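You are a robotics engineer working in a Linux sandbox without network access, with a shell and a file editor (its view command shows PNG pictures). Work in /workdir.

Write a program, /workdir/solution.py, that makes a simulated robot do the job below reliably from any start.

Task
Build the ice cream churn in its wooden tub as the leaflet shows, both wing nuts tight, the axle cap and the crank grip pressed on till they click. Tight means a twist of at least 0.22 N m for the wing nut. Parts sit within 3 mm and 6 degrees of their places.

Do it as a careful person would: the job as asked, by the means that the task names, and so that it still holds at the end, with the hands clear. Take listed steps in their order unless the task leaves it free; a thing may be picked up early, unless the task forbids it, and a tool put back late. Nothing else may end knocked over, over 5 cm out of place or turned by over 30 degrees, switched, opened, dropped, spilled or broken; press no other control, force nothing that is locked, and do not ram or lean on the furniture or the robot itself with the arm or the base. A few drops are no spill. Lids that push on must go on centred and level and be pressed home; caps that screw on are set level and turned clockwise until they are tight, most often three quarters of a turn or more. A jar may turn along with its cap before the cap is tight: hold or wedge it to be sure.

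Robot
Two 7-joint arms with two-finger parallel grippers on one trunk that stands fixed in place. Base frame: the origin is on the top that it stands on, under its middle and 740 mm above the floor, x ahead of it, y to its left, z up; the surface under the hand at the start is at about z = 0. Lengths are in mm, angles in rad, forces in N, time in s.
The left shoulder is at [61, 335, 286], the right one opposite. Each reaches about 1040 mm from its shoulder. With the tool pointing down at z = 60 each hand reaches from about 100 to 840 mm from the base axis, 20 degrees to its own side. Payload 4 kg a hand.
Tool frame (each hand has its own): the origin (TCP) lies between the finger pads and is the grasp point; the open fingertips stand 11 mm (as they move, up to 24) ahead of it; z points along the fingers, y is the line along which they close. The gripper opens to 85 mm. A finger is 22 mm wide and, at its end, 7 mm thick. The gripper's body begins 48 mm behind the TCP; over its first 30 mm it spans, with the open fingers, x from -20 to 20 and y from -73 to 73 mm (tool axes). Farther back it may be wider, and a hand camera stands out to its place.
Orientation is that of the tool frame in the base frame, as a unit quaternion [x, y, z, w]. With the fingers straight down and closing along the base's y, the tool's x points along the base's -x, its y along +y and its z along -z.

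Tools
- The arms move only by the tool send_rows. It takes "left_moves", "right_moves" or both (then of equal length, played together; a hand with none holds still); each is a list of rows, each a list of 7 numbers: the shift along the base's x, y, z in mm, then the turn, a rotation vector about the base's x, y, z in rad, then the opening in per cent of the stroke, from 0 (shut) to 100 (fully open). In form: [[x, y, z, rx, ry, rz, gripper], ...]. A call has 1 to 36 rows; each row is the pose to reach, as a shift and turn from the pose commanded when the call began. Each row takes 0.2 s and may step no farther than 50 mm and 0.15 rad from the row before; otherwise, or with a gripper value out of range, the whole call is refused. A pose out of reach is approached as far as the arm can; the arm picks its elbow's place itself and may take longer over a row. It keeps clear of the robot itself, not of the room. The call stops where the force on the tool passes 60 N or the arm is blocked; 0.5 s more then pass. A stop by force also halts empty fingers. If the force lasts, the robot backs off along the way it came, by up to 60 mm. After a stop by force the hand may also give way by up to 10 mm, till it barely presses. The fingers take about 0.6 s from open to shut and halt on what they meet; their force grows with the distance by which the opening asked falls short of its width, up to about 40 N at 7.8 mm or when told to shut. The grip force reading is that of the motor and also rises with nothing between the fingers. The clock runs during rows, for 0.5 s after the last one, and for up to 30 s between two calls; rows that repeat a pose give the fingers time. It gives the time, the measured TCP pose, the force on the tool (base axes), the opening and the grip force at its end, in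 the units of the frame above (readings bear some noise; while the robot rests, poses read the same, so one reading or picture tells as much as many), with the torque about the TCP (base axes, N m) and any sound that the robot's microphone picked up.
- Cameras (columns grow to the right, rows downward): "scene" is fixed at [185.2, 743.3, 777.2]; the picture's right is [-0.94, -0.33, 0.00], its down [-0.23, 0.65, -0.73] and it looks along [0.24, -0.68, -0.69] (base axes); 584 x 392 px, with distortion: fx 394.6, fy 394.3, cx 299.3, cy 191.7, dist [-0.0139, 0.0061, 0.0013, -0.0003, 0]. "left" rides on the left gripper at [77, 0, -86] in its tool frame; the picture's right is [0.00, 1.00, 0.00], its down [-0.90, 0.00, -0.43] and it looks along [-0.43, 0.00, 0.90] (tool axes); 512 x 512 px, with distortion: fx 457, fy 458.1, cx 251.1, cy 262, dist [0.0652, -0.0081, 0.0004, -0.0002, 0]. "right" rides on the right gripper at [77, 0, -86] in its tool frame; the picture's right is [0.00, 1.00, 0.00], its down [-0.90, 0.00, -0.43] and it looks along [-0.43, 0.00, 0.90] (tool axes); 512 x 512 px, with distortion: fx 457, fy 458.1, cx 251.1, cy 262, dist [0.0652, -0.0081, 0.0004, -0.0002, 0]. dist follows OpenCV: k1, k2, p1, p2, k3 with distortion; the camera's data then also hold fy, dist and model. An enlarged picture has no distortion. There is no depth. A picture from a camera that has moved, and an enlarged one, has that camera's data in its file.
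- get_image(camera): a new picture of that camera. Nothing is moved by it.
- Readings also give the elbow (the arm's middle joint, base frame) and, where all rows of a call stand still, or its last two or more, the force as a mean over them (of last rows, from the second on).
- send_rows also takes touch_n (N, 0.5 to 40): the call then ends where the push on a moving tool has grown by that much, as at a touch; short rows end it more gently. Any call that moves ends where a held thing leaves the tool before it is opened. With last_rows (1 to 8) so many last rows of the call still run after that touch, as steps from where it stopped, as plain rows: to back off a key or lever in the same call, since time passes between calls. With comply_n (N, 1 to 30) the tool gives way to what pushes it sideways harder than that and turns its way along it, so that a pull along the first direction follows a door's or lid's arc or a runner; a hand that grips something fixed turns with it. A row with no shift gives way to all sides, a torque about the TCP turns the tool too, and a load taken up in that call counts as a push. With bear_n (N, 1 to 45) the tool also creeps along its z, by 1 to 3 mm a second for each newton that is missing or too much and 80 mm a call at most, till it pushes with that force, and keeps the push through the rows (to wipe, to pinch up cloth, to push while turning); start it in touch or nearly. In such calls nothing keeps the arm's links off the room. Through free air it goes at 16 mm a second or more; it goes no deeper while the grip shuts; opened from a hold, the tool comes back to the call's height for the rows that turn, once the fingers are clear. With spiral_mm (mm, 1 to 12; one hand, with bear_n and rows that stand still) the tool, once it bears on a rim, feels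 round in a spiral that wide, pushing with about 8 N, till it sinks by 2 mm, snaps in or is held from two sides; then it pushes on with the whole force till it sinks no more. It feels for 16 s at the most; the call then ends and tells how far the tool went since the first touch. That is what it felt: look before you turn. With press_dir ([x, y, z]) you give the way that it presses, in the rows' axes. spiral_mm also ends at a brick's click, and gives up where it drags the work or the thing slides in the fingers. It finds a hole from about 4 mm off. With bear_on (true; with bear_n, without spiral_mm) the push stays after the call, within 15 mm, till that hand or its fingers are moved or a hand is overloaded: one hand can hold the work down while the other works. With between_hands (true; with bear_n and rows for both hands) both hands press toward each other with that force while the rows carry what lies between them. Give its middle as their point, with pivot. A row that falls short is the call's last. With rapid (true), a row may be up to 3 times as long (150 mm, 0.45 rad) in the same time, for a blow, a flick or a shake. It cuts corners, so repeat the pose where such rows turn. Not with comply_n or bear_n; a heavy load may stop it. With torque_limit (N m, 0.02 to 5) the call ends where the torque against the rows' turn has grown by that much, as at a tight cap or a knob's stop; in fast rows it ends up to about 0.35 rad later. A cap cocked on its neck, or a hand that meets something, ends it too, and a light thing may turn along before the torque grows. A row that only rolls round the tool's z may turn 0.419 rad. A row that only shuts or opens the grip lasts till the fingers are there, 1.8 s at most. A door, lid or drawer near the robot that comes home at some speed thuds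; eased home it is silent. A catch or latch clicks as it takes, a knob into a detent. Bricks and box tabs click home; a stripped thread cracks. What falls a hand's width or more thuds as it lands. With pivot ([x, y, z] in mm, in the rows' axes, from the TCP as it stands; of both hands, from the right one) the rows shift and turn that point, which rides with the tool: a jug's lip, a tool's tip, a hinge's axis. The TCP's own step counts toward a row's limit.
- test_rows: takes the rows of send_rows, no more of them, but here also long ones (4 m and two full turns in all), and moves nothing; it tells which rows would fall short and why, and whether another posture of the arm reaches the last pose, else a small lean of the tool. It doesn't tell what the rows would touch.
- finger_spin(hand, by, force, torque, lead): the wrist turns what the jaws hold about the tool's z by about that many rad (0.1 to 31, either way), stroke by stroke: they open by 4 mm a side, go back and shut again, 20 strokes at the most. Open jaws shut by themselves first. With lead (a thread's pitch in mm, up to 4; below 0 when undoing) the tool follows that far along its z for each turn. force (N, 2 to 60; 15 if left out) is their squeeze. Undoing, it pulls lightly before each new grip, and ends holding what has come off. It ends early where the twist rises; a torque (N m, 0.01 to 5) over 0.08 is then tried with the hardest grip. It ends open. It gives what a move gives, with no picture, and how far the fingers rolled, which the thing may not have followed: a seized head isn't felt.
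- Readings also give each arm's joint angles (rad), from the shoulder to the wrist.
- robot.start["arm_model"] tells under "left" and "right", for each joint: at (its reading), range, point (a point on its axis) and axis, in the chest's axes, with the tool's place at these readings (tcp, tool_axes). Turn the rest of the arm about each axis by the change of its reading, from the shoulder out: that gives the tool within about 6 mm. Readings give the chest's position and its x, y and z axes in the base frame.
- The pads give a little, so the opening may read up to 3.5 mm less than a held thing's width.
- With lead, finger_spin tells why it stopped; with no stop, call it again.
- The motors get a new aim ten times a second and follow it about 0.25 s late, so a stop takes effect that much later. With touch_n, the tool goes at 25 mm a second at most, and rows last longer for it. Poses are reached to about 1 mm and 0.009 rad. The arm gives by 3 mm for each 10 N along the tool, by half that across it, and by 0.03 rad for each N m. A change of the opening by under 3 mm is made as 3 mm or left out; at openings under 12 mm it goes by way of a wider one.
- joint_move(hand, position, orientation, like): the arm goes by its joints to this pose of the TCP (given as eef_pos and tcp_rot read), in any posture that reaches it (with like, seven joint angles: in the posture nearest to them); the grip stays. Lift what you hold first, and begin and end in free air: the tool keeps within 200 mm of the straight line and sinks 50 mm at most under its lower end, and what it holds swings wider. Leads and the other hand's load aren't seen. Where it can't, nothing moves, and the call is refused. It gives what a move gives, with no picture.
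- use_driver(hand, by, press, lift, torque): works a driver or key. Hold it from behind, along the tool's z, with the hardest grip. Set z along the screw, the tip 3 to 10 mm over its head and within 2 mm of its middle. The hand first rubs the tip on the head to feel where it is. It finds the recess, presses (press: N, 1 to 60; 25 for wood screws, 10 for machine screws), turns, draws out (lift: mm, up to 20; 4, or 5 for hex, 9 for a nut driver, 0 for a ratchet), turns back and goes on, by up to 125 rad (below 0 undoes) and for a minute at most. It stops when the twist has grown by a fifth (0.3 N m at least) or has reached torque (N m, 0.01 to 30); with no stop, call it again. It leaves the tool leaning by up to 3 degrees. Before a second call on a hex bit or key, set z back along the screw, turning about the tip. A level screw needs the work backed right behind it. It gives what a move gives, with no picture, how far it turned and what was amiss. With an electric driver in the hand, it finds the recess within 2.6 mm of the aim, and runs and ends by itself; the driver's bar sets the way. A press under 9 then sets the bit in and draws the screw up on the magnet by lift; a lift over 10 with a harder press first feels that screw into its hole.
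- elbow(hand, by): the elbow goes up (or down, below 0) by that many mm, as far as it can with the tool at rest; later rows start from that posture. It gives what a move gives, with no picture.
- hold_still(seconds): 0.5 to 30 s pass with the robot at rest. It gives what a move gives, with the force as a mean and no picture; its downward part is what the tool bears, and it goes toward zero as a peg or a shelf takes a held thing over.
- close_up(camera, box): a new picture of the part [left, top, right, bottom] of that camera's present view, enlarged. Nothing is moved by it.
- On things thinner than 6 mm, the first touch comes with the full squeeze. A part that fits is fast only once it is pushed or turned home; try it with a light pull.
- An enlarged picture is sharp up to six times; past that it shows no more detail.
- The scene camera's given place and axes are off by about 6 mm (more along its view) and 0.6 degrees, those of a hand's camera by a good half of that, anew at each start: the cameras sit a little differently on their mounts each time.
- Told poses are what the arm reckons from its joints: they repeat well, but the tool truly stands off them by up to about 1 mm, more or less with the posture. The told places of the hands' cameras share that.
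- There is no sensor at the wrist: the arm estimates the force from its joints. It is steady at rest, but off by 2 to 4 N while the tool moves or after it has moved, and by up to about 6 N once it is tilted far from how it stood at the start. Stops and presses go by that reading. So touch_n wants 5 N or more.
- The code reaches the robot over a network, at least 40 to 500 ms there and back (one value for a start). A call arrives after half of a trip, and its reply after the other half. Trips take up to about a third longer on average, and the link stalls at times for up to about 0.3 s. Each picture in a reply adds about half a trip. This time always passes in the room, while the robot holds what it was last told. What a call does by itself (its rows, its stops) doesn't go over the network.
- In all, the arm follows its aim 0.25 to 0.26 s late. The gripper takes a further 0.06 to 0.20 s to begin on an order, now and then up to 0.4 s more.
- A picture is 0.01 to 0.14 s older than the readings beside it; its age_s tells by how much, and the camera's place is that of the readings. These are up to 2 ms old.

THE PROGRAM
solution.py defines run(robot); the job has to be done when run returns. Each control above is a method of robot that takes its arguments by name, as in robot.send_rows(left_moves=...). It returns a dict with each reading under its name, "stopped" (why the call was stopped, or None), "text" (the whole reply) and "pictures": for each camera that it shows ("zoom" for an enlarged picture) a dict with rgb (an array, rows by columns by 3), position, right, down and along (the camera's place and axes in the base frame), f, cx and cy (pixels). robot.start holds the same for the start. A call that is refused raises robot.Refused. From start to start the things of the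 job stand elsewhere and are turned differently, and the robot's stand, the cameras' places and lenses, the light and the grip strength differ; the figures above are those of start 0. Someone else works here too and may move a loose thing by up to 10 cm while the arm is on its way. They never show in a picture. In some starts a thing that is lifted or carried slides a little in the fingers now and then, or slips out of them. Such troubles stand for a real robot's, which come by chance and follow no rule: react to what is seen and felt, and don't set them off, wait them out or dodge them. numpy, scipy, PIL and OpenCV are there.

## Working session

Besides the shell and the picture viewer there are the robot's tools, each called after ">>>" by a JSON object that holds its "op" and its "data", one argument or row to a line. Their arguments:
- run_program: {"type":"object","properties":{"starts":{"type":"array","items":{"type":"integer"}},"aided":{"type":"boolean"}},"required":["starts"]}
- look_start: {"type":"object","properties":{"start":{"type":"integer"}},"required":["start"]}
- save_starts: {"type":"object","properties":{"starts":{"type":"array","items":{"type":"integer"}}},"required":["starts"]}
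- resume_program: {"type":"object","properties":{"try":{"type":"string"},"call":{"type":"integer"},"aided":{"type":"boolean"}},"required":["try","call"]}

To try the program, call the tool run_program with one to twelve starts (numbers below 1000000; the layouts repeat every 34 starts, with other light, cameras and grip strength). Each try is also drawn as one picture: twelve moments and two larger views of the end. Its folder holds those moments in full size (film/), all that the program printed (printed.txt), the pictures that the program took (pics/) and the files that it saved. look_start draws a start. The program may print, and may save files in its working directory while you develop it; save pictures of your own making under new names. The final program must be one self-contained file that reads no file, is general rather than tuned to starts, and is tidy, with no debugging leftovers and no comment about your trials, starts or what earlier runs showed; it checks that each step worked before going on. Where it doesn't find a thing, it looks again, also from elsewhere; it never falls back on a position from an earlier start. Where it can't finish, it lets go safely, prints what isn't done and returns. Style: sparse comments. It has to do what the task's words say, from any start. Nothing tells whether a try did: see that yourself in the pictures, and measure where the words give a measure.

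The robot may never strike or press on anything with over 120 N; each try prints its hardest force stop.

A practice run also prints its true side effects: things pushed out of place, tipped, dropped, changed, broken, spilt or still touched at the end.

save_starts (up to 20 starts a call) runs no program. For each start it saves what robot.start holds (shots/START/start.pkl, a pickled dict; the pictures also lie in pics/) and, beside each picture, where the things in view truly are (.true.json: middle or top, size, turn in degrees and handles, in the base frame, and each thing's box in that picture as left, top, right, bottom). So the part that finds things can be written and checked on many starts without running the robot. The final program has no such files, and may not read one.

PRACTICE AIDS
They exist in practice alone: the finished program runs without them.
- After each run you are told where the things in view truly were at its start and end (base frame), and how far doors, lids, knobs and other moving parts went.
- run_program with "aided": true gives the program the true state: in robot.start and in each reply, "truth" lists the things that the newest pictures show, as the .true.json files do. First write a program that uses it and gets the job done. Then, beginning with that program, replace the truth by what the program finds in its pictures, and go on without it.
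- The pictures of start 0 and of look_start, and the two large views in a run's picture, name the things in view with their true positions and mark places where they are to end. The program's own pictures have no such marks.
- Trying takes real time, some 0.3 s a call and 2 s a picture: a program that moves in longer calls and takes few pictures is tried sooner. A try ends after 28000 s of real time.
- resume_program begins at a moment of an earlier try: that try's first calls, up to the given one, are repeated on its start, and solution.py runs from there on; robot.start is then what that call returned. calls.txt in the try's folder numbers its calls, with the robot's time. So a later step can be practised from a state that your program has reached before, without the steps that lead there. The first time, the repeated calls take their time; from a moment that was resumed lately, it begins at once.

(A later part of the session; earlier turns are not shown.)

```bash
cd /workdir; cat dev/p4_view.py
```

```text
# ---------------------------------------------------------------- pictures

class Camera:
    """What a pinhole camera at pose T can see past the things that block it."""

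    def __init__(self, T, f, centre, size, blockers):
        self.T, self.f, self.centre, self.size, self.blockers = T, f, np.array(centre), np.array(size), blockers

    @property
    def eye(self):
        return self.T[:3, 3]

    def depth(self, points):
        return (points - self.eye) @ self.T[:3, 2]

    def project(self, points):
        q = (points - self.eye) @ self.T[:3, :3]
        return self.centre + self.f * q[..., :2] / np.maximum(q[..., 2:], 1.0)

    def inside(self, uv, margin=6):
        return ((uv > margin) & (uv < self.size - 1 - margin)).all(-1)

    def on_plane(self, uv, z):
        uv = np.asarray(uv, float)
        ray = np.concatenate([(uv - self.centre) / self.f, np.ones_like(uv[..., :1])], -1) @ self.T[:3, :3].T
        return self.eye + ray * ((z - self.eye[2]) / np.minimum(ray[..., 2:], -0.02))

    def scale(self, point):
        """Pixels per mm at a point."""
        return self.f / max(self.depth(point), 1.0)

    def sees(self, points, others=()):
        seen = self.inside(self.project(points))
        for shape, T in [*self.blockers, *others]:
            back = inv(T)
            seen[seen] = ~shape.hides(apply(back, points[seen]), apply(back, self.eye))
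        return seen

    def edges_of(self, shape, T, others=(), most=1000, alone=False):
        """The edge samples of a shape at pose T that should be in sight, or would be if it were alone."""
        rows = shape.samples(apply(inv(T), self.eye))
        rows = rows[::len(rows) // most + 1]
        p = apply(T, rows[:, :3])
        across = np.linalg.norm(np.cross(rows[:, 3:6] @ T[:3, :3].T, unit(p - self.eye)), axis=1)
        seen = ~shape.hides(rows[:, :3], apply(inv(T), self.eye)) if alone else self.sees(p, [(shape, T), *others])
        return rows[seen & (across > 0.3)]

    def trace(self, rows, T):
        """Pixels of edge samples, and the normals of the edges there."""
        p = apply(T, rows[:, :3])
        uv = self.project(p)
        t = unit(self.project(p + 0.1 * rows[:, 3:6] @ T[:3, :3].T) - uv)
        return uv, np.c_[t[:, 1], -t[:, 0]]


class View(Camera):
    """A picture without distortion, and the camera that took it."""

    def __init__(self, picture, T, blockers):
        self.rgb = picture["rgb"]
        super().__init__(T, picture["f"], (picture["cx"], picture["cy"]), self.rgb.shape[1::-1], blockers)
        if "dist" in picture:
            lens, plain = (np.array([[self.f, 0, self.centre[0]], [0, fy, self.centre[1]], [0, 0, 1]])
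                           for fy in (picture["fy"], self.f))
            dist = np.array(picture["dist"], float)
            maps = cv2.initUndistortRectifyMap(lens, dist, None, plain, self.rgb.shape[1::-1], cv2.CV_32FC1)
            self.rgb = cv2.remap(self.rgb, *maps, cv2.INTER_CUBIC, borderMode=cv2.BORDER_REPLICATE)
        self.log = cv2.GaussianBlur(np.log(self.rgb.astype(np.float32) + 20), (0, 0), 0.8)
        gx, gy = (cv2.Sobel(self.log, cv2.CV_32F, *d, scale=1 / 8) for d in ((1, 0), (0, 1)))
        a, b, c = (gx * gx).sum(2), (gy * gy).sum(2), (gx * gy).sum(2)
        self.energy = a + b
        self.faint = float(np.clip(3 * np.sqrt(np.percentile(self.energy, 35)), 0.012, 0.04))
        self.fields = {0: np.dstack([a - b, 2 * c]) / (self.energy + self.faint ** 2)[..., None]}

    def tones(self):
        """How much brighter, redder, bluer, busier and shinier than the bare table each pixel is."""
        r, g, b = self.log.transpose(2, 0, 1)
        tones = np.dstack([(r + g + b) / 3, r - g, b - g])
        small = cv2.resize(tones, (48, 48), interpolation=cv2.INTER_AREA)
        usual = np.median(small[:36].reshape(-1, 3), 0)
        table = np.clip(median_filter(small, (17, 17, 1)), usual - (0.35, 0.06, 0.06), usual + (0.35, 0.06, 0.06))
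        bright, red, blue = np.float32(tones - cv2.resize(cv2.blur(table, (5, 5)), r.shape[::-1])).transpose(2, 0, 1)
        busy = cv2.GaussianBlur(self.energy / (self.energy + 0.04 ** 2), (0, 0), 1.5)
        bright = np.clip(bright, -0.95, 0.35)
        return dict(bright=bright, red=red, blue=blue, busy=busy, shiny=np.maximum(-bright, 2.4 * bright))

    def as_seen_by(self, other, image, z):
        """An image that goes with this picture, brought to another that was taken from about the same place."""
        pixels = np.dstack(np.meshgrid(*map(np.arange, other.size)))
        return self.pick(image, self.project(other.on_plane(pixels, z)))

    def changes(self, earlier):
        """How surely each pixel shows something else than in an earlier picture, from 0 to 1."""
        old, new, near = earlier.as_seen_by(self, earlier.log, 120), self.log, np.ones((3, 3))
        old += np.median(new - old, (0, 1))
        beyond = [np.maximum(a - cv2.dilate(b, near), cv2.erode(b, near) - a) for a, b in ((old, new), (new, old))]
        size = (np.maximum(np.maximum(*beyond), 0) ** 2).sum(2)
        return size / (size + 0.15 ** 2)

    def heed(self, mask):
        """From now on, only edges within this mask count."""
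        self.fields = {0: self.fields[0] * cv2.dilate(mask, np.ones((7, 7)))[..., None]}

    def pick(self, image, uv):
        uv = uv.astype(np.float32)
        return cv2.remap(image, uv[..., 0], uv[..., 1], cv2.INTER_LINEAR, borderMode=cv2.BORDER_REPLICATE)

    def find_edges(self, uv, normal, reach):
        """Offset to the clearest edge near each pixel along its normal, and that edge's strength."""
        s = np.arange(-np.ceil(reach) - 2, np.ceil(reach) + 2.1, 0.5)
        line = uv[:, None] + normal[:, None] * s[:, None]
        side = np.c_[-normal[:, 1], normal[:, 0]][:, None]
        colour = sum(self.pick(self.log, line + k * side) for k in (-1.5, 0, 1.5)) / 3
        slope = np.linalg.norm(colour[:, 4:] - colour[:, :-4], axis=2) / 2
        s = s[3:-3]
        before, here, after = slope[:, :-2], slope[:, 1:-1], slope[:, 2:]
        merit = np.sqrt(here) * np.exp(-0.5 * (s / (0.7 * reach)) ** 2) * ((here >= before) & (here > after))
        k = merit.argmax(1)
        i = np.arange(len(k))
        bend = np.minimum(before[i, k] - 2 * here[i, k] + after[i, k], -1e-9)
        offset = s[k] + np.clip(0.25 * (before[i, k] - after[i, k]) / bend, -0.5, 0.5)
        return offset, here[i, k] * (merit[i, k] > 0)

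    def measure(self, rows, T, reach):
        """For each edge sample: its place, the shift that moves it across its edge, its miss and its weight."""
        p = apply(T, rows[:, :3])
        uv, normal = self.trace(rows, T)
        scale = self.scale(p.mean(0))
        offset, strength = self.find_edges(uv, normal, max(reach * scale, 1.5))
        slope = np.stack([((self.project(p + 0.01 * e) - uv) * normal).sum(1) / 0.01 for e in np.eye(3)], 1)
        weight = strength ** 2 / (strength ** 2 + self.faint ** 2) * self.inside(uv)
        return p, slope / scale, offset / scale, weight

    def field(self, blur):
        """Edge direction at each pixel (as the doubled angle), faint edges counting less."""
        blur = max(0.5, round(2 * blur) / 2)
        if blur not in self.fields:
            self.fields[blur] = cv2.GaussianBlur(self.fields[0], (0, 0), blur)
        return self.fields[blur]

    def agreement(self, uv, normal, blur):
        """How well the picture has an edge at each of these pixels with these normals, from -1 to 1."""
        return (self.pick(self.field(blur), uv) * doubled(normal)).sum(2)

    def score(self, shape, T, others=(), slack=0.15, strict=False):
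        """How well a shape's edges show; if strict, its worst side or direction counts for half."""
        rows = self.edges_of(shape, T, others)
        if len(rows) < 12:
            return 0.0
        uv, normal = self.trace(rows, T)
        agrees = self.agreement(uv[None], normal, slack * self.scale(T[:3, 3]))[0]
        if not strict:
            return float(agrees.mean())
        ways, slant = circle(1)[:48:6].T, doubled(normal)
        rarity = 1 / ((np.maximum(slant @ slant.T, 0) ** 2).mean(1) + 0.05)
        groups = np.c_[((uv - uv.mean(0)) @ ways > 0) * rarity[:, None], np.maximum(slant @ ways, 0) + 0.02]
        return float(agrees.mean() + (agrees @ groups / (groups.sum(0) + 1e-9)).min()) / 2


def doubled(normal):
    return np.c_[normal[:, 0] ** 2 - normal[:, 1] ** 2, 2 * normal[:, 0] * normal[:, 1]]


def twist_columns(frame, points, slope):
    """How the misses change with a small shift and turn in the given frame."""
    local = slope @ frame[:3, :3]
    return np.c_[local, np.cross(apply(inv(frame), points), local)]


def robust_step(A, miss, weight, sigma, state, reach):
    """A least-squares step that ignores outliers and is drawn toward a zero state."""
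    step, prior = np.zeros(len(sigma)), 1 / np.maximum(sigma, 1e-7) ** 2
    for width in (2, 1, 0.5, 0.35):
        w = weight / (1 + ((miss - A @ step) / (width * reach)) ** 2) ** 2
        step = np.linalg.solve(A.T @ (A * w[:, None]) + np.diag(prior), A.T @ (w * miss) - prior * state)
    return step


def refine(views, shape, T, sigma, reach=3.0, others=(), frame=None):
    """Fits a pose to the edges in some pictures; sigma tells how free it is in the frame's six ways."""
    frame = pose(T[:3, 3]) if frame is None else frame
    state, fitted, edges = np.zeros(6), T, None
    for k, span in enumerate(np.geomspace(reach, max(0.6, 1.2 / views[0].scale(T[:3, 3])), 6)):
        edges = edges if k % 3 else [view.edges_of(shape, fitted, others) for view in views]
        found = [view.measure(rows, fitted, span) for view, rows in zip(views, edges) if len(rows) >= 12]
        if not found:
            return T
        p, slope, miss, weight = map(np.concatenate, zip(*found))
        weight *= EDGE_TRUST * len(found) / len(p)
        state += robust_step(twist_columns(frame, p, slope), miss, weight, np.array(sigma, float), state, span)
        fitted = frame @ nudge(state) @ inv(frame) @ T
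    return fitted


def fit_hold(view, shape, T, frame):
    """The score and pose of a held part, which may have slid or swung about the line of the pinch in this frame."""
    def merit(fitted):
        change = inv(T) @ fitted
        doubt = 0.008 * norm(apply(change, shape.middle) - shape.middle) + 0.4 * norm(rotvec(change))
        return view.score(shape, fitted, strict=True) - min(doubt, 0.09) + 0.02 * (fitted is kept)

    slips = itertools.product((0, -4, 4), range(0, 25, 4), (0, -0.12, 0.12, -0.25, 0.25, -0.45, 0.45, -0.7, 0.7))
    poses = [frame @ nudge((x, 0, z, 0, tilt, 0)) @ inv(frame) @ T for x, z, tilt in slips]
    poses.sort(key=lambda P: -view.score(shape, P, slack=1.2, strict=True))
    kept = refine([view], shape, T, IN_HAND, 2.5, frame=frame)
    best = max([kept] + [refine([view], shape, P, 3 * IN_HAND, 3.0, frame=frame) for P in [T, *poses[:5]]], key=merit)
    return view.score(shape, best), best


def pad_offset(views, tools):
    """Roughly how far a camera sits from its told place, going by the open fingers in its pictures."""
    offsets, scores = np.mgrid[-11:12, -11:12, -15:16:3].reshape(3, -1).T, 0
    for view, tool in zip(views, tools):
        uv = view.project(apply(tool, PADS.edges[:, :3]) - (offsets @ view.T[:3, :3].T)[:, None])
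        scores += view.agreement(uv, view.trace(PADS.edges, tool)[1], 2.0).mean(1)
    return offsets[scores.argmax()]


def calibrate(views, tools, T, others):
    """The error of a camera's mount, and the tub's pose, from several pictures of the tub and the open fingers."""
    count, told, frame = len(views), [view.T for view in views], pose(T[:3, 3])
    sigma = np.r_[ON_TABLE, [5] * 3, [0.007] * 3, [0.1] * 3 * count]
    state = np.r_[np.zeros(6), pad_offset(views, tools), np.zeros(3 + 3 * count)]
    views[1].T = told[1] @ nudge(state[6:12])
    T = search(views[1], TUB.shape, turn(Z * (yaw_of(T) - 0.1)), 0.2, T[:3, 3], 18, others)[1]
    for span in (9, 7, 5, 4, 3, 2, 1.5, 1, 0.8, 0.8):
        tub, blocks = frame @ nudge(state[:6]) @ inv(frame) @ T, []
        for k, (view, tool) in enumerate(zip(views, tools)):
            view.T = pose(state[12:].reshape(-1, 3)[k]) @ told[k] @ nudge(state[6:12])
            for rows, at, afar in ((view.edges_of(TUB.shape, tub, others), tub, 1), (PADS.edges, tool, 0)):
                p, slope, miss, weight = view.measure(rows, at, span if afar else min(span / 2, 1.2))
                jitter = np.kron(np.eye(count)[k], -slope)
                columns = np.c_[afar * twist_columns(frame, p, slope), -twist_columns(view.T, p, slope), afar * jitter]
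                blocks.append((columns, miss, weight * 10 * EDGE_TRUST / len(p)))
        state += robust_step(*map(np.concatenate, zip(*blocks)), sigma, state, span)
    return nudge(state[6:12]), frame @ nudge(state[:6]) @ inv(frame) @ T


def best_shift(view, shape, T, radius, step, others=()):
    """Slides a pose over the table to where the picture's edges agree best with it."""
    rows = view.edges_of(shape, T, others, most=170)
    if len(rows) < 15:
        return -1.0, T
    span = np.arange(-radius, radius + step / 2, step)
    shifts = raised([p for p in itertools.product(span, span) if norm(p) < radius + step / 2], 0)
    uv = view.project(apply(T, rows[:, :3]) + shifts[:, None])
    scores = view.agreement(uv, view.trace(rows, T)[1], 0.5 * step * view.scale(T[:3, 3])).mean(1)
    return scores.max() * len(rows) / (len(rows) + 10), pose(shifts[scores.argmax()]) @ T


def search(view, shape, rest, period, centre, radius, others=()):
    """The best fit of a shape that rests near a point, turned any way about the upright."""
    middle = apply(rest, shape.middle) * (1, 1, 0)
    extent = np.linalg.norm((apply(rest, shape.sparse) - middle)[:, :2], axis=1).max()
    finest = max(0.8, 1.3 / view.scale(centre))
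    step = max(radius / 5, finest)
    yaws = np.linspace(0, period, int(period * extent / step / 2) + 1, endpoint=False)
    poses = [flat(*centre[:2], yaw) @ pose(-middle) @ rest for yaw in yaws]
    found = [best_shift(view, shape, T, radius, step) for T in poses]
    while step > 1.5 * finest:
        radius, step = step, max(step / 2.5, finest)
        yaws = np.array([0, -2, 2][:3 if period else 1]) * step / extent
        poses = [T for _, T in sorted(found, key=lambda f: -f[0])[:4]]
        poses = [about(apply(T, shape.middle), Z * yaw) @ T for T in poses for yaw in yaws]
        found = [best_shift(view, shape, T, radius, step) for T in poses]
    poses = [T for _, T in sorted(found, key=lambda f: -f[0])[:2]]
    poses = [refine([view], shape, T, (20, 20, 0, 0, 0, bool(period)), 2 * step, others) for T in poses]
    return max(((view.score(shape, T, others), T) for T in poses), key=lambda f: f[0])


def pinpoint(view, shape, T, point, yaws, others):
    """The score and pose of a small feature that lies within a few mm of where it is expected."""
    poses = [about(point, Z * yaw) @ T for yaw in yaws]
    T = max((best_shift(view, shape, T, 4.0, 0.3, others) for T in poses), key=lambda found: found[0])[1]
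    T = refine([view], shape, T, (1, 1, 0, 0, 0, 0.05 * (len(yaws) > 1)), 0.6, others, pose(point))
    return view.score(shape, T, others), T


def patches(view, kind, tones, free, most):
    """The pixels where the picture has a patch of these tones and of this kind's size."""
    misses = [(view.tones[name] - tone) / spread for name, (tone, spread) in {**GREY, **tones}.items()]
    like = np.exp(-0.5 * np.square(misses).sum(0)) * free
    width, height = kind.blob
    sigma = 0.3 * width * view.scale(view.on_plane(np.array(like.shape) / 2, height))
    shrink = max(1, int(sigma / 2.5))
    like = cv2.resize(like, None, fx=1 / shrink, fy=1 / shrink, interpolation=cv2.INTER_AREA)
    inner, outer = (cv2.GaussianBlur(like, (0, 0), k * sigma / shrink) for k in (1, 2.2))
    if width < 35:
        r = int(3 * sigma / shrink) + 1
        outer = (outer + cv2.dilate(inner, cv2.circle(np.zeros((2 * r + 1,) * 2, np.uint8), (r, r), r, 1))) / 2
    response = inner - outer
    j, i = np.nonzero((response == cv2.dilate(response, np.ones((7, 7)))) & (response > 0.03))
    order = np.argsort(-response[j, i])[:most]
    return (np.c_[i, j][order] + 0.5) * shrink - 0.5


def uncovered(view, scenery, balls):
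    """The pixels that show neither the fingers nor any of these things and balls."""
    free = np.ones(view.rgb.shape[:2], np.uint8)
    for ball in balls[view.depth(balls[:, :3]) > 2 * balls[:, 3]]:
        u, v = view.project(ball[:3])
        cv2.circle(free, (int(u), int(v)), int(0.85 * ball[3] * view.scale(ball[:3])), 0, -1)
    for shape, T in [*view.blockers, *scenery]:
        points = apply(T, shape.sparse)
        if view.depth(points).min() > 5:
            hull = cv2.convexHull(np.clip(view.project(points), -5000, 5000).astype(np.int32))
            cv2.fillConvexPoly(free, hull, 0)
    return cv2.erode(free, np.ones((5, 5), np.uint8))


def locate(view, kind, rest, centre, radius, others=(), strict=False, sweep=2 * PI):
    """The score and pose of a part that rests near a point; one that lies with no symmetry turns within the sweep."""
    upright = abs(rest[2, 2]) > 0.99
    span = kind.period if upright and kind.period < 2 * PI else sweep
    T = search(view, kind.shape, turn(-Z * span / 2) @ rest, span, centre, radius, others)[1]
    guises = kind.guises if upright and span == kind.period else []
    guises = [refine([view], kind.shape, T @ guise, ON_TABLE, 2.0, others) for guise in guises]
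    score, T = max(((view.score(kind.shape, T, others, strict=strict), T) for T in [T, *guises]), key=lambda f: f[0])
    return score * min(1.0, 1.25 * view.sees(apply(T, kind.shape.sparse), others).mean()), T


def marked_places(views, masks, centre, reach, size, others):
    """The points near a centre that the masks of several pictures mark most as holding a thing of this size."""
    grid = np.mgrid[-reach:reach + 1:8, -reach:reach + 1:8, 4:230:8].transpose(1, 2, 3, 0) + centre * (1, 1, 0)
    marks = [view.pick(mask, view.project(grid.reshape(len(grid), -1, 3))) for view, mask in zip(views, masks)]
    marks = np.reshape(marks, (-1, *grid.shape[:3]))
    marked, votes = marks.max(0) > 0.5, np.zeros(grid.shape[:3])
    for view, mark in zip(views, marks):
        votes[marked] += (2 * mark[marked] - 1) * view.sees(grid[marked], others)
    votes = gaussian_filter(np.maximum(votes, 0) ** 2, size / 20, mode="constant")
    least = 0.25 * votes.max()
    for _ in range(3):
        if votes.max() > least:
            yield (best := grid.reshape(-1, 3)[votes.argmax()])
            votes[np.linalg.norm((grid - best)[..., :2], axis=3) < size + 20] = 0


def sightings(view, kind, centre):
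    """Poses near a point, turned in any way, that match the edges of one picture; the best come first."""
    shape, sight, found = kind.shape, unit(centre - view.eye), []
    step = shape.extent / 14
    span = np.arange(-8, 9) * step * view.scale(centre) * (1 + 6 / shape.extent)
    shifts = np.array([p for p in itertools.product(span, span) if norm(p) <= span[-1]])
    facings = [f for f in directions(300) if heading(f) % (2 * PI) < kind.period]
    for facing in facings or [turn(Y * a)[:3, 2] for a in np.linspace(0.01, 3.13, 24)]:
        T = pose(centre) @ turn(swing(facing, sight)) @ pose(-shape.middle)
        rows = view.edges_of(shape, T, alone=True)
        few, best = rows[::len(rows) // 100 + 1], (0.0, None, None)
        for P in (about(centre, sight * roll) @ T for roll in np.arange(0, 2 * PI, 0.12) if len(rows)):
            uv, normal = view.trace(few, P)
            scores = view.agreement(uv + shifts[:, None], normal, 0.6 * (span[1] - span[0])).mean(1) * len(rows) ** 0.5
            best = max(best, (scores.max(), P, shifts[scores.argmax()]), key=lambda f: f[0])
        if best[0] > 0:
            found.append((best[0], pose(view.T[:3, :2] @ best[2] / view.scale(centre)) @ best[1]))
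    return [T for _, T in sorted(found, key=lambda f: -f[0])]


def evidence(views, shape, T, others, slack=0.3):
    """The sum of the agreement of a shape's edges with several pictures, and the count of those edges."""
    traces = [(view, *view.trace(rows, T)) for view in views if len(rows := view.edges_of(shape, T, others))]
    agrees = [view.agreement(uv[None], normal, slack * view.scale(T[:3, 3]))[0] for view, uv, normal in traces]
    return sum(a.sum() for a in agrees), sum(map(len, agrees))


def is_supported(shape, T, others):
    """Whether a shape rests on the table or on one of these things."""
    points = apply(T, shape.skin[::len(shape.skin) // 500 + 1])
    gaps = (thing.tree.query(apply(inv(at), points), distance_upper_bound=7)[0].min() for thing, at in others)
    return shape.bottom(T) > -4 and (shape.bottom(T) < 4 or any(gap < 7 for gap in gaps))


def righted_block(views, T, others):
    """A block looks much the same end for end; its lettering and its cap tell which end is its top."""
    def likeness(P):
        total, count = evidence(views, BLOCK.shape.near(130 * Z, 8.5), P, others, 0.6)
        points = apply(P, np.mgrid[-18:19:2, -11.3:12:22.6, 84:108:1.5].reshape(3, -1).T)
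        seen = [(v, v.sees(points, [(BLOCK.shape, P), *others])) for v in views]
        busy = np.concatenate([v.pick(v.tones["busy"], v.project(points)[None])[0, mask] for v, mask in seen])
        return (total - 0.35 * count) / 100 + (abs(P[2, 2]) < 0.9) * busy.sum() / (len(busy) + 20)

    return max((T, T @ about(62 * Z, X * PI)), key=likeness)


def fit_anyhow(views, kind, centre, guesses, others):
    """Poses of a part that may lie in any way near a point, each with its rank and its score."""
    shape = kind.shape

    def rank(T, slack=0.3):
        total, count = evidence(views, shape, T, others, slack)
        return total / (count + 20) ** 0.5

    def fitted(T):
        for reach in (2 + shape.extent / 15, 2.0):
            T = refine(views, shape, T, (20, 20, 20, 0.3, 0.3, 0.3), reach, others, pose(apply(T, shape.middle)))
        return T

    poses = sorted(guesses, key=lambda T: -rank(T, 1.5))[:4]
    for view in views:
        poses.append(locate(view, kind, shift(z=centre[2] - shape.middle[2]), centre, 12 + shape.extent / 3, others)[1])
        for T in sightings(view, kind, centre)[:6]:
            slides = np.outer(np.linspace(-1, 1, 21), unit(apply(T, shape.middle) - view.eye)) * (20 + shape.extent / 4)
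            edges = [(v, rows) for v in views if len(rows := v.edges_of(shape, T, most=150, alone=True))]
            scores = sum(v.agreement(v.project(apply(T, rows[:, :3]) + slides[:, None]), v.trace(rows, T)[1],
                                     shape.extent / 20 * v.scale(centre)).mean(1) for v, rows in edges)
            poses.append(pose(slides[np.argmax(scores)]) @ T)
    poses = list(map(fitted, poses))
    if kind is BLOCK:
        poses = [fitted(righted_block(views, T, others)) for T in poses]
    poses += [fitted(max(poses, key=rank) @ guise) for guise in kind.guises]
    lying = [refine(views, shape, shape.settled(T), ON_TABLE, 3.0, others) for T in poses if abs(shape.bottom(T)) < 8]
    trusts = [(1.0 if is_supported(shape, T, others) else 0.6, T) for T in poses] + [(1.1, T) for T in lying]
    scores = [evidence(views, shape, T, others) for _, T in trusts]
    return [(trust * total / (count + 20) ** 0.5, min(trust, 1) * total / (count + 20), T)
            for (trust, T), (total, count) in zip(trusts, scores)]


EDGE_TRUST = 300.0
ON_TABLE = (20, 20, 0, 0, 0, 1)
IN_HAND = np.array([0.3, 0.3, 1.0, 0.01, 0.02, 0.03])
```

```bash
cd /workdir; cat dev/p7_plan.py
```

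```text
# ---------------------------------------------------------------- planning

# A part goes down to its seat in the tub through one or two mouths. A mouth belongs to a host, lies at
# some height and is entered when the part is at another; size is how much of the host to look at there.
Step = collections.namedtuple("Step", "kind seat mouths")
Mouth = collections.namedtuple("Mouth", "host height entry size play keyed", defaults=[False])
SHAFT, AXLE, STUD = Mouth(PADDLE, 188, 188, 13, 0.6), Mouth(BRIDGE, 211, 211, 10, 0.8), Mouth(TUB, 180, 183, 8, 0.8)
POCKET, TEETH = Mouth(TUB, 75, 75, 0, 1.5), Mouth(BRIDGE, 188, 188, 0, 0)
# Pressing the grip onto a crank that overhangs would lever the crank off. So the crank goes on half a turn
# back, where it sags onto the small gear, and is cranked forward at the end; what it drives starts back as well.
SAG, LAG = about((15, 0, 0), Y * 0.085), PI / 3
STEPS = (
    Step(BLOCK, shift(0, 66, 12), [POCKET]),
    Step(BLOCK, shift(0, -66, 12), [POCKET]),
    Step(CAN, shift(0, 0, 12), [Mouth(TUB, 22, 22, 0, 1.2)]),
    Step(PADDLE, flat(0, 0, LAG, 16.5), [Mouth(CAN, 140, 140, 50, 3), Mouth(CAN, 22, 23, 0, 1.0)]),
    Step(COVER, shift(0, 0, 134), [SHAFT._replace(entry=182, play=1.2), Mouth(CAN, 140, 140, 50, 1.0)]),
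    Step(BRIDGE, shift(0, 0, 160), [Mouth(TUB, 188, 188, 0, 2), Mouth(TUB, 180, 180, 0, 0.8)]),
    Step(NUT, shift(112, 0, 170), [STUD]),
    Step(NUT, shift(-112, 0, 170), [STUD]),
    Step(BUSH, shift(0, 0, 160), [SHAFT, Mouth(BRIDGE, 170, 170, 10, 0.7)]),
    Step(SMALL_GEAR, flat(0, 0, LAG, 178), [SHAFT._replace(keyed=True)]),
    Step(LARGE_GEAR, shift(48, 0, 178), [AXLE, TEETH]),
    Step(CRANK, flat(48, 0, PI, 192), [AXLE._replace(size=0), Mouth(LARGE_GEAR, 200, 200, 16, 0.7, True)]),
    Step(GRIP, shift(-14, 0, 200), [Mouth(CRANK, 222, 222, 10, 0.7)]),
    Step(CAP, shift(48, 0, 200), [AXLE]),
)
WIDE, SNUG, LOOSE, SLACK, ASTRIDE = 16, 10, 8, 2, 78
# The fingers open by extra more than the width; skew is how the part will shift as they shut on it.
Plan = collections.namedtuple("Plan", "cost hand width grasp start goals extra slack skew",
                              defaults=[WIDE, SLACK, np.eye(4)])
SLIGHT_TILTS = (0, 0.06, 0.15)
ALL_TILTS = (0, 0.15, 0.35, 0.6, 0.8, 1.0, 1.3, 1.55, 1.9, 2.2, 2.5, 2.8, 3.1)


def grasp_of(pinch, T, flip, tilt, floor=0.0):
    """The tool's pose on a part that rests at T, its fingertips just clear of what it rests on."""
    line = T @ pose(pinch.middle) @ turn(Z * (pinch.heading - PI / 2)) @ turn(X * pinch.slope)
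    tool = line @ turn(Z * flip) @ turn(Y * (PI + tilt)) @ shift(z=pinch.depth)
    x, y, z, height = tool[2]
    low = max(0.0, floor + 1.5 + 11 * abs(x) + (pinch.width + WIDE + 14) / 2 * abs(y) - height) / max(1 - y * y, 0.1)
    return inv(T) @ tool @ shift(low * x * (1 - 0.9 * z), 0, low * (z + 0.9 * x * x) - finger_tip(pinch.width))


def is_handy(tool):
    return abs(tool[2, 1]) < 0.8 and tool[2, 2] < -0.2


def headroom(balls):
    """How far a gripper is above the table, with a margin for all but the fingers."""
    return (balls[:, 2] - balls[:, 3] - 4 * (balls[:, 3] > 9)).min()


def spacing(shape, balls):
    return (shape.tree.query(balls[:, :3])[0] - balls[:, 3]).min()


def fits(shape, pinch, grasp):
    """Whether the open gripper is clear of a part, and its pads will meet the part at the pinch."""
    if spacing(shape, moved_balls(grasp, gripper_balls(round(pinch.width + WIDE)))) < 0.5:
        return False
    x, y, z = apply(inv(grasp), shape.skin).T
    if ((abs(x) < 22) & (z < -38)).any():
        return False
    between = y[(abs(x) < 11) & (z < finger_tip(pinch.width) - 1.5) & (abs(y) < pinch.width / 2 + 8)]
    return len(between) > 0 and np.ptp(between) > pinch.width - 3.5


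def relabel(kind, T, like):
    """The same pose, turned by the part's symmetry to be as near as it can to another."""
    angle = yaw_of(inv(T) @ like)
    return T @ turn(Z * (angle - wrap(angle, kind.period) if kind.period else angle))


class Planner:
    """Chooses hands, grasps and, for parts that can't go straight to their seats, stops on the table."""

    def __init__(self, rig):
        self.rig = rig
        self.ground = None
        self.shunned, self.taken = [], []

    def stance(self, hand, but, tool, opening, back, rise, slack=0.0):
        """How awkward it is to stand at a tool pose and to come to it, and the joint angles there."""
        rig, arm = self.rig, self.rig.arms[hand]
        q = arm.solve(tool) if is_handy(tool) else None
        nearby = [] if q is None else [arm.solve(tool @ shift(z=-back)), arm.solve(shift(z=rise) @ tool)]
        if q is None or any(p is None or abs(p - q).max() > 1.2 for p in nearby):
            return None
        balls = np.concatenate([rig.arm_balls(hand, q, opening), rig.arm_balls(hand, nearby[0], opening)])
        gap = rig.clearance(hand, balls, but, floor=-60)
        failures = sum(abs(T - tool)[:3, :3].max() < 0.25 and norm((T - tool)[:3, 3]) < 10 for T in self.shunned)
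        if min(gap - 1.5, headroom(balls)) < -slack or failures > 2:
            return None
        strain = np.maximum(0.6 - np.minimum(q - arm.low, arm.high - q), 0).sum()
        slant = 2 * angle_between(tool[:3, 2], -Z) + 12 * abs(tool[2, 1])
        return 3 * strain + 0.3 * max(0, 12 - gap) + slant + 4 * failures, q

    def leaving(self, T):
        """The stance for leaving the held part at T; as it is held, it may fall a little short of what was planned."""
        rig = self.rig
        return self.stance(rig.hand, [rig.held], T @ inv(rig.hold), rig.width(rig.hand) + LOOSE, 24, 30, SLACK)

    def takes(self, part, T, tilt, pinches, hands=HANDS):
        """The ways to take a part from pose T at one tilt: a plan with no goal yet, and the joint angles."""
        shape, pinches = part.shape, [pinch for pinch in pinches if tilt <= pinch.steepest]
        for (rank, pinch), flip, side in itertools.product(enumerate(pinches), (0, PI), {tilt, -tilt}):
            grasps = [(T @ S, grasp_of(pinch, T @ S, flip, side, shape.bottom(T))) for S in part.kind.turns]
            grasps = [(S, grasp) for S, grasp in grasps if is_handy(S @ grasp) and fits(shape, pinch, grasp)]
            for hand in hands:
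                starts = [(S, G, self.stance(hand, [part], S @ G, pinch.width + WIDE, 45, 30)) for S, G in grasps]
                extra = 0.3 * min(rank, 2) + 1.5 * (hand != self.rig.hand)
                for S, grasp, (cost, q) in sorted((s for s in starts if s[2]), key=lambda s: s[2][0])[:3]:
                    yield Plan(cost + extra, hand, pinch.width, grasp, S, []), q

    def snug_takes(self, part):
        """The best ways to take a part from a tight place, with the fingers less open, askew and close to things."""
        rig, shape, random, options = self.rig, part.shape, np.random.default_rng(0), []
        ways = list(itertools.product(part.kind.holds + part.kind.spare, part.kind.turns, (0, PI)))
        for k in random.integers(len(ways), size=80000):
            pinch, S, flip = ways[k]
            T, askew = part.T @ S, random.uniform(-1, 1, 3) * (0.38, 0, 0.3)
            grasp = grasp_of(pinch, T, flip, random.uniform(-1, 1) * min(pinch.steepest, 2.2), shape.bottom(T))
            skew = grasp @ about(Z * (finger_tip(pinch.width) - 8), askew) @ inv(grasp)
            if (T @ skew @ grasp)[2, 2] < -0.6 and fits(shape, pinch, grasp):
                balls = moved_balls(skew @ grasp, gripper_balls(round(pinch.width + SNUG)))
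                if spacing(shape, balls) > 1.2:
                    merit = min(rig.clearance(rig.hand, moved_balls(T, balls), [part], -60), 6) - 8 * norm(askew)
                    options.append((merit, Plan(-6 * merit, None, pinch.width, grasp, T, [], SNUG, 3 * SLACK, skew)))
        for (_, plan), hand in itertools.product(sorted(options, key=lambda option: -option[0])[:25], HANDS):
            tool = plan.start @ plan.skew @ plan.grasp
            if stance := self.stance(hand, [part], tool, plan.width + SNUG, 45, 30, 2 * SLACK):
                yield plan._replace(cost=plan.cost + stance[0], hand=hand), stance[1]

    def ends(self, part, take, goals, rise):
        """The plans that bring a part from one way of taking it to each of these poses."""
        plan, start = take
        for goal in goals:
            if stance := self.stance(plan.hand, [part], goal @ plan.grasp, plan.width + LOOSE, 24, rise):
                cost = plan.cost + stance[0] + 0.3 * abs(stance[1] - start).max()
                yield plan._replace(cost=cost, goals=[goal, *goals])

    def best(self, part, T, goals, rise, tilts, pinches, hands=HANDS):
        """The best hand and grasp to take a part from pose T to one of these poses."""
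        for tilt in tilts if goals else ():
            takes = self.takes(part, T, tilt, pinches, hands)
            if plans := [plan for take in takes for plan in self.ends(part, take, goals, rise)]:
                return min(plans, key=lambda plan: plan.cost)
        return None

    def remoteness(self, spot):
        return sum(max(0, abs(norm(spot[:2] - arm.root[:2, 3]) - 470) - 110) for arm in self.rig.arms.values())

    def spots(self, part):
        """Open places among those where things have stood, the handiest first."""
        rig, extent = self.rig, min(np.linalg.norm(part.shape.skin[:, :2], axis=1).max(), 50)
        grid = np.mgrid[tuple(map(slice, self.ground.min_bound, self.ground.max_bound, (30, 30)))].reshape(2, -1).T
        rated = []
        for spot in grid[self.ground.find_simplex(grid) >= 0]:
            balls = np.array([[*spot, 20, extent + 10], [*spot, 120, 50]])
            room = rig.clearance(rig.hand, balls, but=[part], floor=-200)
            if room > 0 and all(norm(spot - taken) > 90 for taken in self.taken):
                rated.append((0.15 * self.remoteness(spot) - room, *spot))
        spots = []
        for _, *spot in sorted(rated):
            if all(norm(np.subtract(spot, known)) > 100 for known in spots):
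                spots.append(spot)
        return spots[:7]

    def placings(self, part, spot, rest, period):
        """Poses in which a part can rest at a spot, clear of other things."""
        poses = [flat(*spot, yaw) @ rest for yaw in np.arange(0, period - 0.01, PI / 6)] or [flat(*spot, 0) @ rest]
        return [T for T in poses if self.rig.room(part, T) > 12]

    def screwing_hands(self):
        """The elbow swings wide while the wrist rolls, so a hand near the wall must not do that."""
        return [h for h in HANDS if -apply(inv(self.rig.wall), self.rig.arms[h].root[:3, 3])[1] > 480]

    def steady(self, part, places, yaws, along):
        """The best hand and grasp to hold an upright round part and take it through these places without a turn."""
        pinch, options = part.kind.holds[0], []
        for hand, tilt, yaw in itertools.product(HANDS, (0, 0.15, -0.15, 0.35, -0.35), yaws):
            grasp = turn(Z * yaw) @ grasp_of(pinch, part.T, PI / 2, tilt)
            stances = [self.stance(hand, [part, *along], pose(at) @ grasp, pinch.width + WIDE, 30, 10) for at in places]
            if all(stances):
                options.append((max(cost for cost, _ in stances) + 1.5 * (hand != self.rig.hand), hand, grasp))
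        if not options:
            raise Trouble(f"the {part.name} is out of reach")
        return min(options, key=lambda option: option[0])[1:]

    def to_seat(self, part, T, step, seat):
        if lean_of(T) > 0.1:
            return None
        seats = [seat @ S for S in part.kind.turns]
        rise = step.mouths[0].entry - step.seat[2, 3] + 12
        if part.kind is NUT:
            return self.best(part, T, seats, rise, (0,), NUT.holds, self.screwing_hands())
        return self.best(part, T, seats, rise, SLIGHT_TILTS, part.kind.holds)

    def to_stop(self, part, step, seat):
        """A move to a place from which the part can go to its seat, or else can be stood up."""
        kind, pinches, spots = part.kind, part.kind.holds + part.kind.spare, self.spots(part)
        tilts = sorted(ALL_TILTS, key=lambda tilt: abs(tilt - lean_of(part.T) / 2))
        for spot in spots if lean_of(part.T) < 2 else ():
            standing = self.placings(part, spot, np.eye(4), kind.period)
            goals = [T @ S for T in standing if self.to_seat(part, T, step, seat) for S in kind.turns]
            if plan := self.best(part, part.T, goals, 30, tilts, pinches):
                return plan
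        takes = [take for tilt in ALL_TILTS for take in self.takes(part, part.T, tilt, pinches)]
        return self.to_tip(part, spots, takes if takes or part.shape.bottom(part.T) < 6 else self.snug_takes(part))

    def to_tip(self, part, spots, takes):
        """A move that leaves a fallen part so that it tips over to be as near to upright as it can."""
        shape, options = part.shape, []
        for take, lean, side in itertools.product(takes, np.arange(-1.0, 1.2, 0.125), (0, -0.4, 0.4, -0.7, 0.7)):
            T = turn(X * side) @ turn(Y * (PI + lean)) @ inv(take[0].grasp)
            T = shape.grounded(pose(-apply(T, shape.middle)) @ T)
            drop = max(0.0, 0.5 - headroom(moved_balls(T @ take[0].grasp, gripper_balls(round(take[0].width + LOOSE)))))
            if drop < 8 and (not side or take[0].width < 12):
                farther = turn(unit(swing(Z, T[:3, 2])) * 0.25) @ T
                rest, worst = shape.settled(T), shape.settled(farther)
                cost = 3 * lean_of(rest) + 2 * lean_of(worst) + 1.5 * norm(rotvec(rest @ inv(T)))
                options.append((cost + 0.3 * drop + abs(side) + 0.15 * take[0].cost, take, shift(z=drop) @ T))
        for _, take, T in sorted(options, key=lambda option: option[0])[:300]:
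            for spot in spots[:3]:
                goals = self.placings(part, spot, T, 2 * PI)
                if plans := sorted(self.ends(part, take, goals, 30), key=lambda plan: plan.cost):
                    return max(plans, key=lambda plan: self.prospect(part, shape.settled(plan.goals[0])))
        return None

    def prospect(self, part, T):
        """Whether a part that lies at T can be taken from well behind its top, so as to be stood up."""
        tilt = np.clip(lean_of(T) - 0.9, 0, 0.6 * part.kind.holds[0].steepest)
        return next(self.takes(part, T, tilt, part.kind.holds + part.kind.spare), None) is not None

    def to_swivel(self, can):
        """A hand and its pose astride a lying can, and a shift and a turn after which the can's rim can be taken."""
        middle, least = can.middle, min(self.rig.room(can, can.T) - 1, 3)
        astride = flat(*middle[:2], heading(can.T[:3, 2]), 70) @ turn(Y * PI) @ shift(z=-finger_tip(ASTRIDE))
        drags = [0 * X] + [r * way(a) for r in (50, 100, 160, 240) for a in np.arange(12) * PI / 6]
        lies_flat = max(abs(middle[2] - 46), abs(can.T[2, 3] - 46)) < 6
        moves = itertools.product(drags, np.arange(-12, 13) * PI / 12) if lies_flat else ()
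        for drag, angle in sorted(moves, key=lambda move: norm(move[0]) / 100 + abs(move[1])):
            path = [pose(min(k, 1) * drag) @ about(middle, Z * max(k - 1, 0) * angle) for k in np.linspace(0, 2, 13)]
            ends = [path[-1] @ about(middle, Z * error) @ can.T for error in (0, 0.1, -0.1)]
            if all(self.rig.room(can, P @ can.T) > least for P in path) and all(self.prospect(can, T) for T in ends):
                for hand, tool in itertools.product(HANDS, (astride, astride @ turn(Z * PI))):
                    stances = [self.stance(hand, [can], P @ tool, ASTRIDE, 45, 30) for P in path]
                    if all(stances) and abs(np.diff([q for _, q in stances], axis=0)).max() < 1:
                        return hand, tool, drag, angle
        raise Stuck("the cream can can't be taken from where it is")

    def to_shove(self, part):
        """A hand, and the ends of a stroke of its shut fingertips that pushes a part to a more open place."""
        rig, points = self.rig, apply(part.T, part.shape.sparse)
        least = min(rig.room(part, part.T) - 1, 5)
        pushes = [70 * way(a) for a in np.arange(16) * PI / 8 if part.shape.bottom(part.T) < 6]
        pushes = [push for push in pushes if all(rig.room(part, pose(push / k) @ part.T) > least for k in (1, 2, 4))]
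        pushes.sort(key=lambda push: 0.15 * self.remoteness(part.middle + push) - rig.room(part, pose(push) @ part.T))
        hands, sides = (rig.hand, other(rig.hand)), np.arange(8) * PI / 4
        ways = itertools.product((0, 0.5, -0.5), pushes, (0.01, 0.35, 0.7), sides, np.arange(4) * PI / 2, hands)
        for aside, push, lean, side, roll, hand in ways:
            frame = flat(*part.middle[:2], heading(push))
            x, y, _ = apply(inv(frame), points).T
            line = aside * np.ptp(y) / 2
            tip = frame @ shift(x[abs(y - line) < 20].min(initial=0) - 18, line, 0)
            tool = tip @ turn(way(side) * lean) @ turn(Z * roll) @ turn(Y * PI) @ shift(z=-finger_tip(0))
            tool = shift(z=1.5 - headroom(moved_balls(tool, gripper_balls(0)))) @ tool
            stances = (self.stance(hand, [part] * bool(k), pose(0.4 * k * push) @ tool, 0, 45, 30) for k in range(4))
            if all(stances):
                return hand, tool, pose(1.2 * push) @ tool
        raise Stuck(f"the {part.name} can't be taken from where it is")
```

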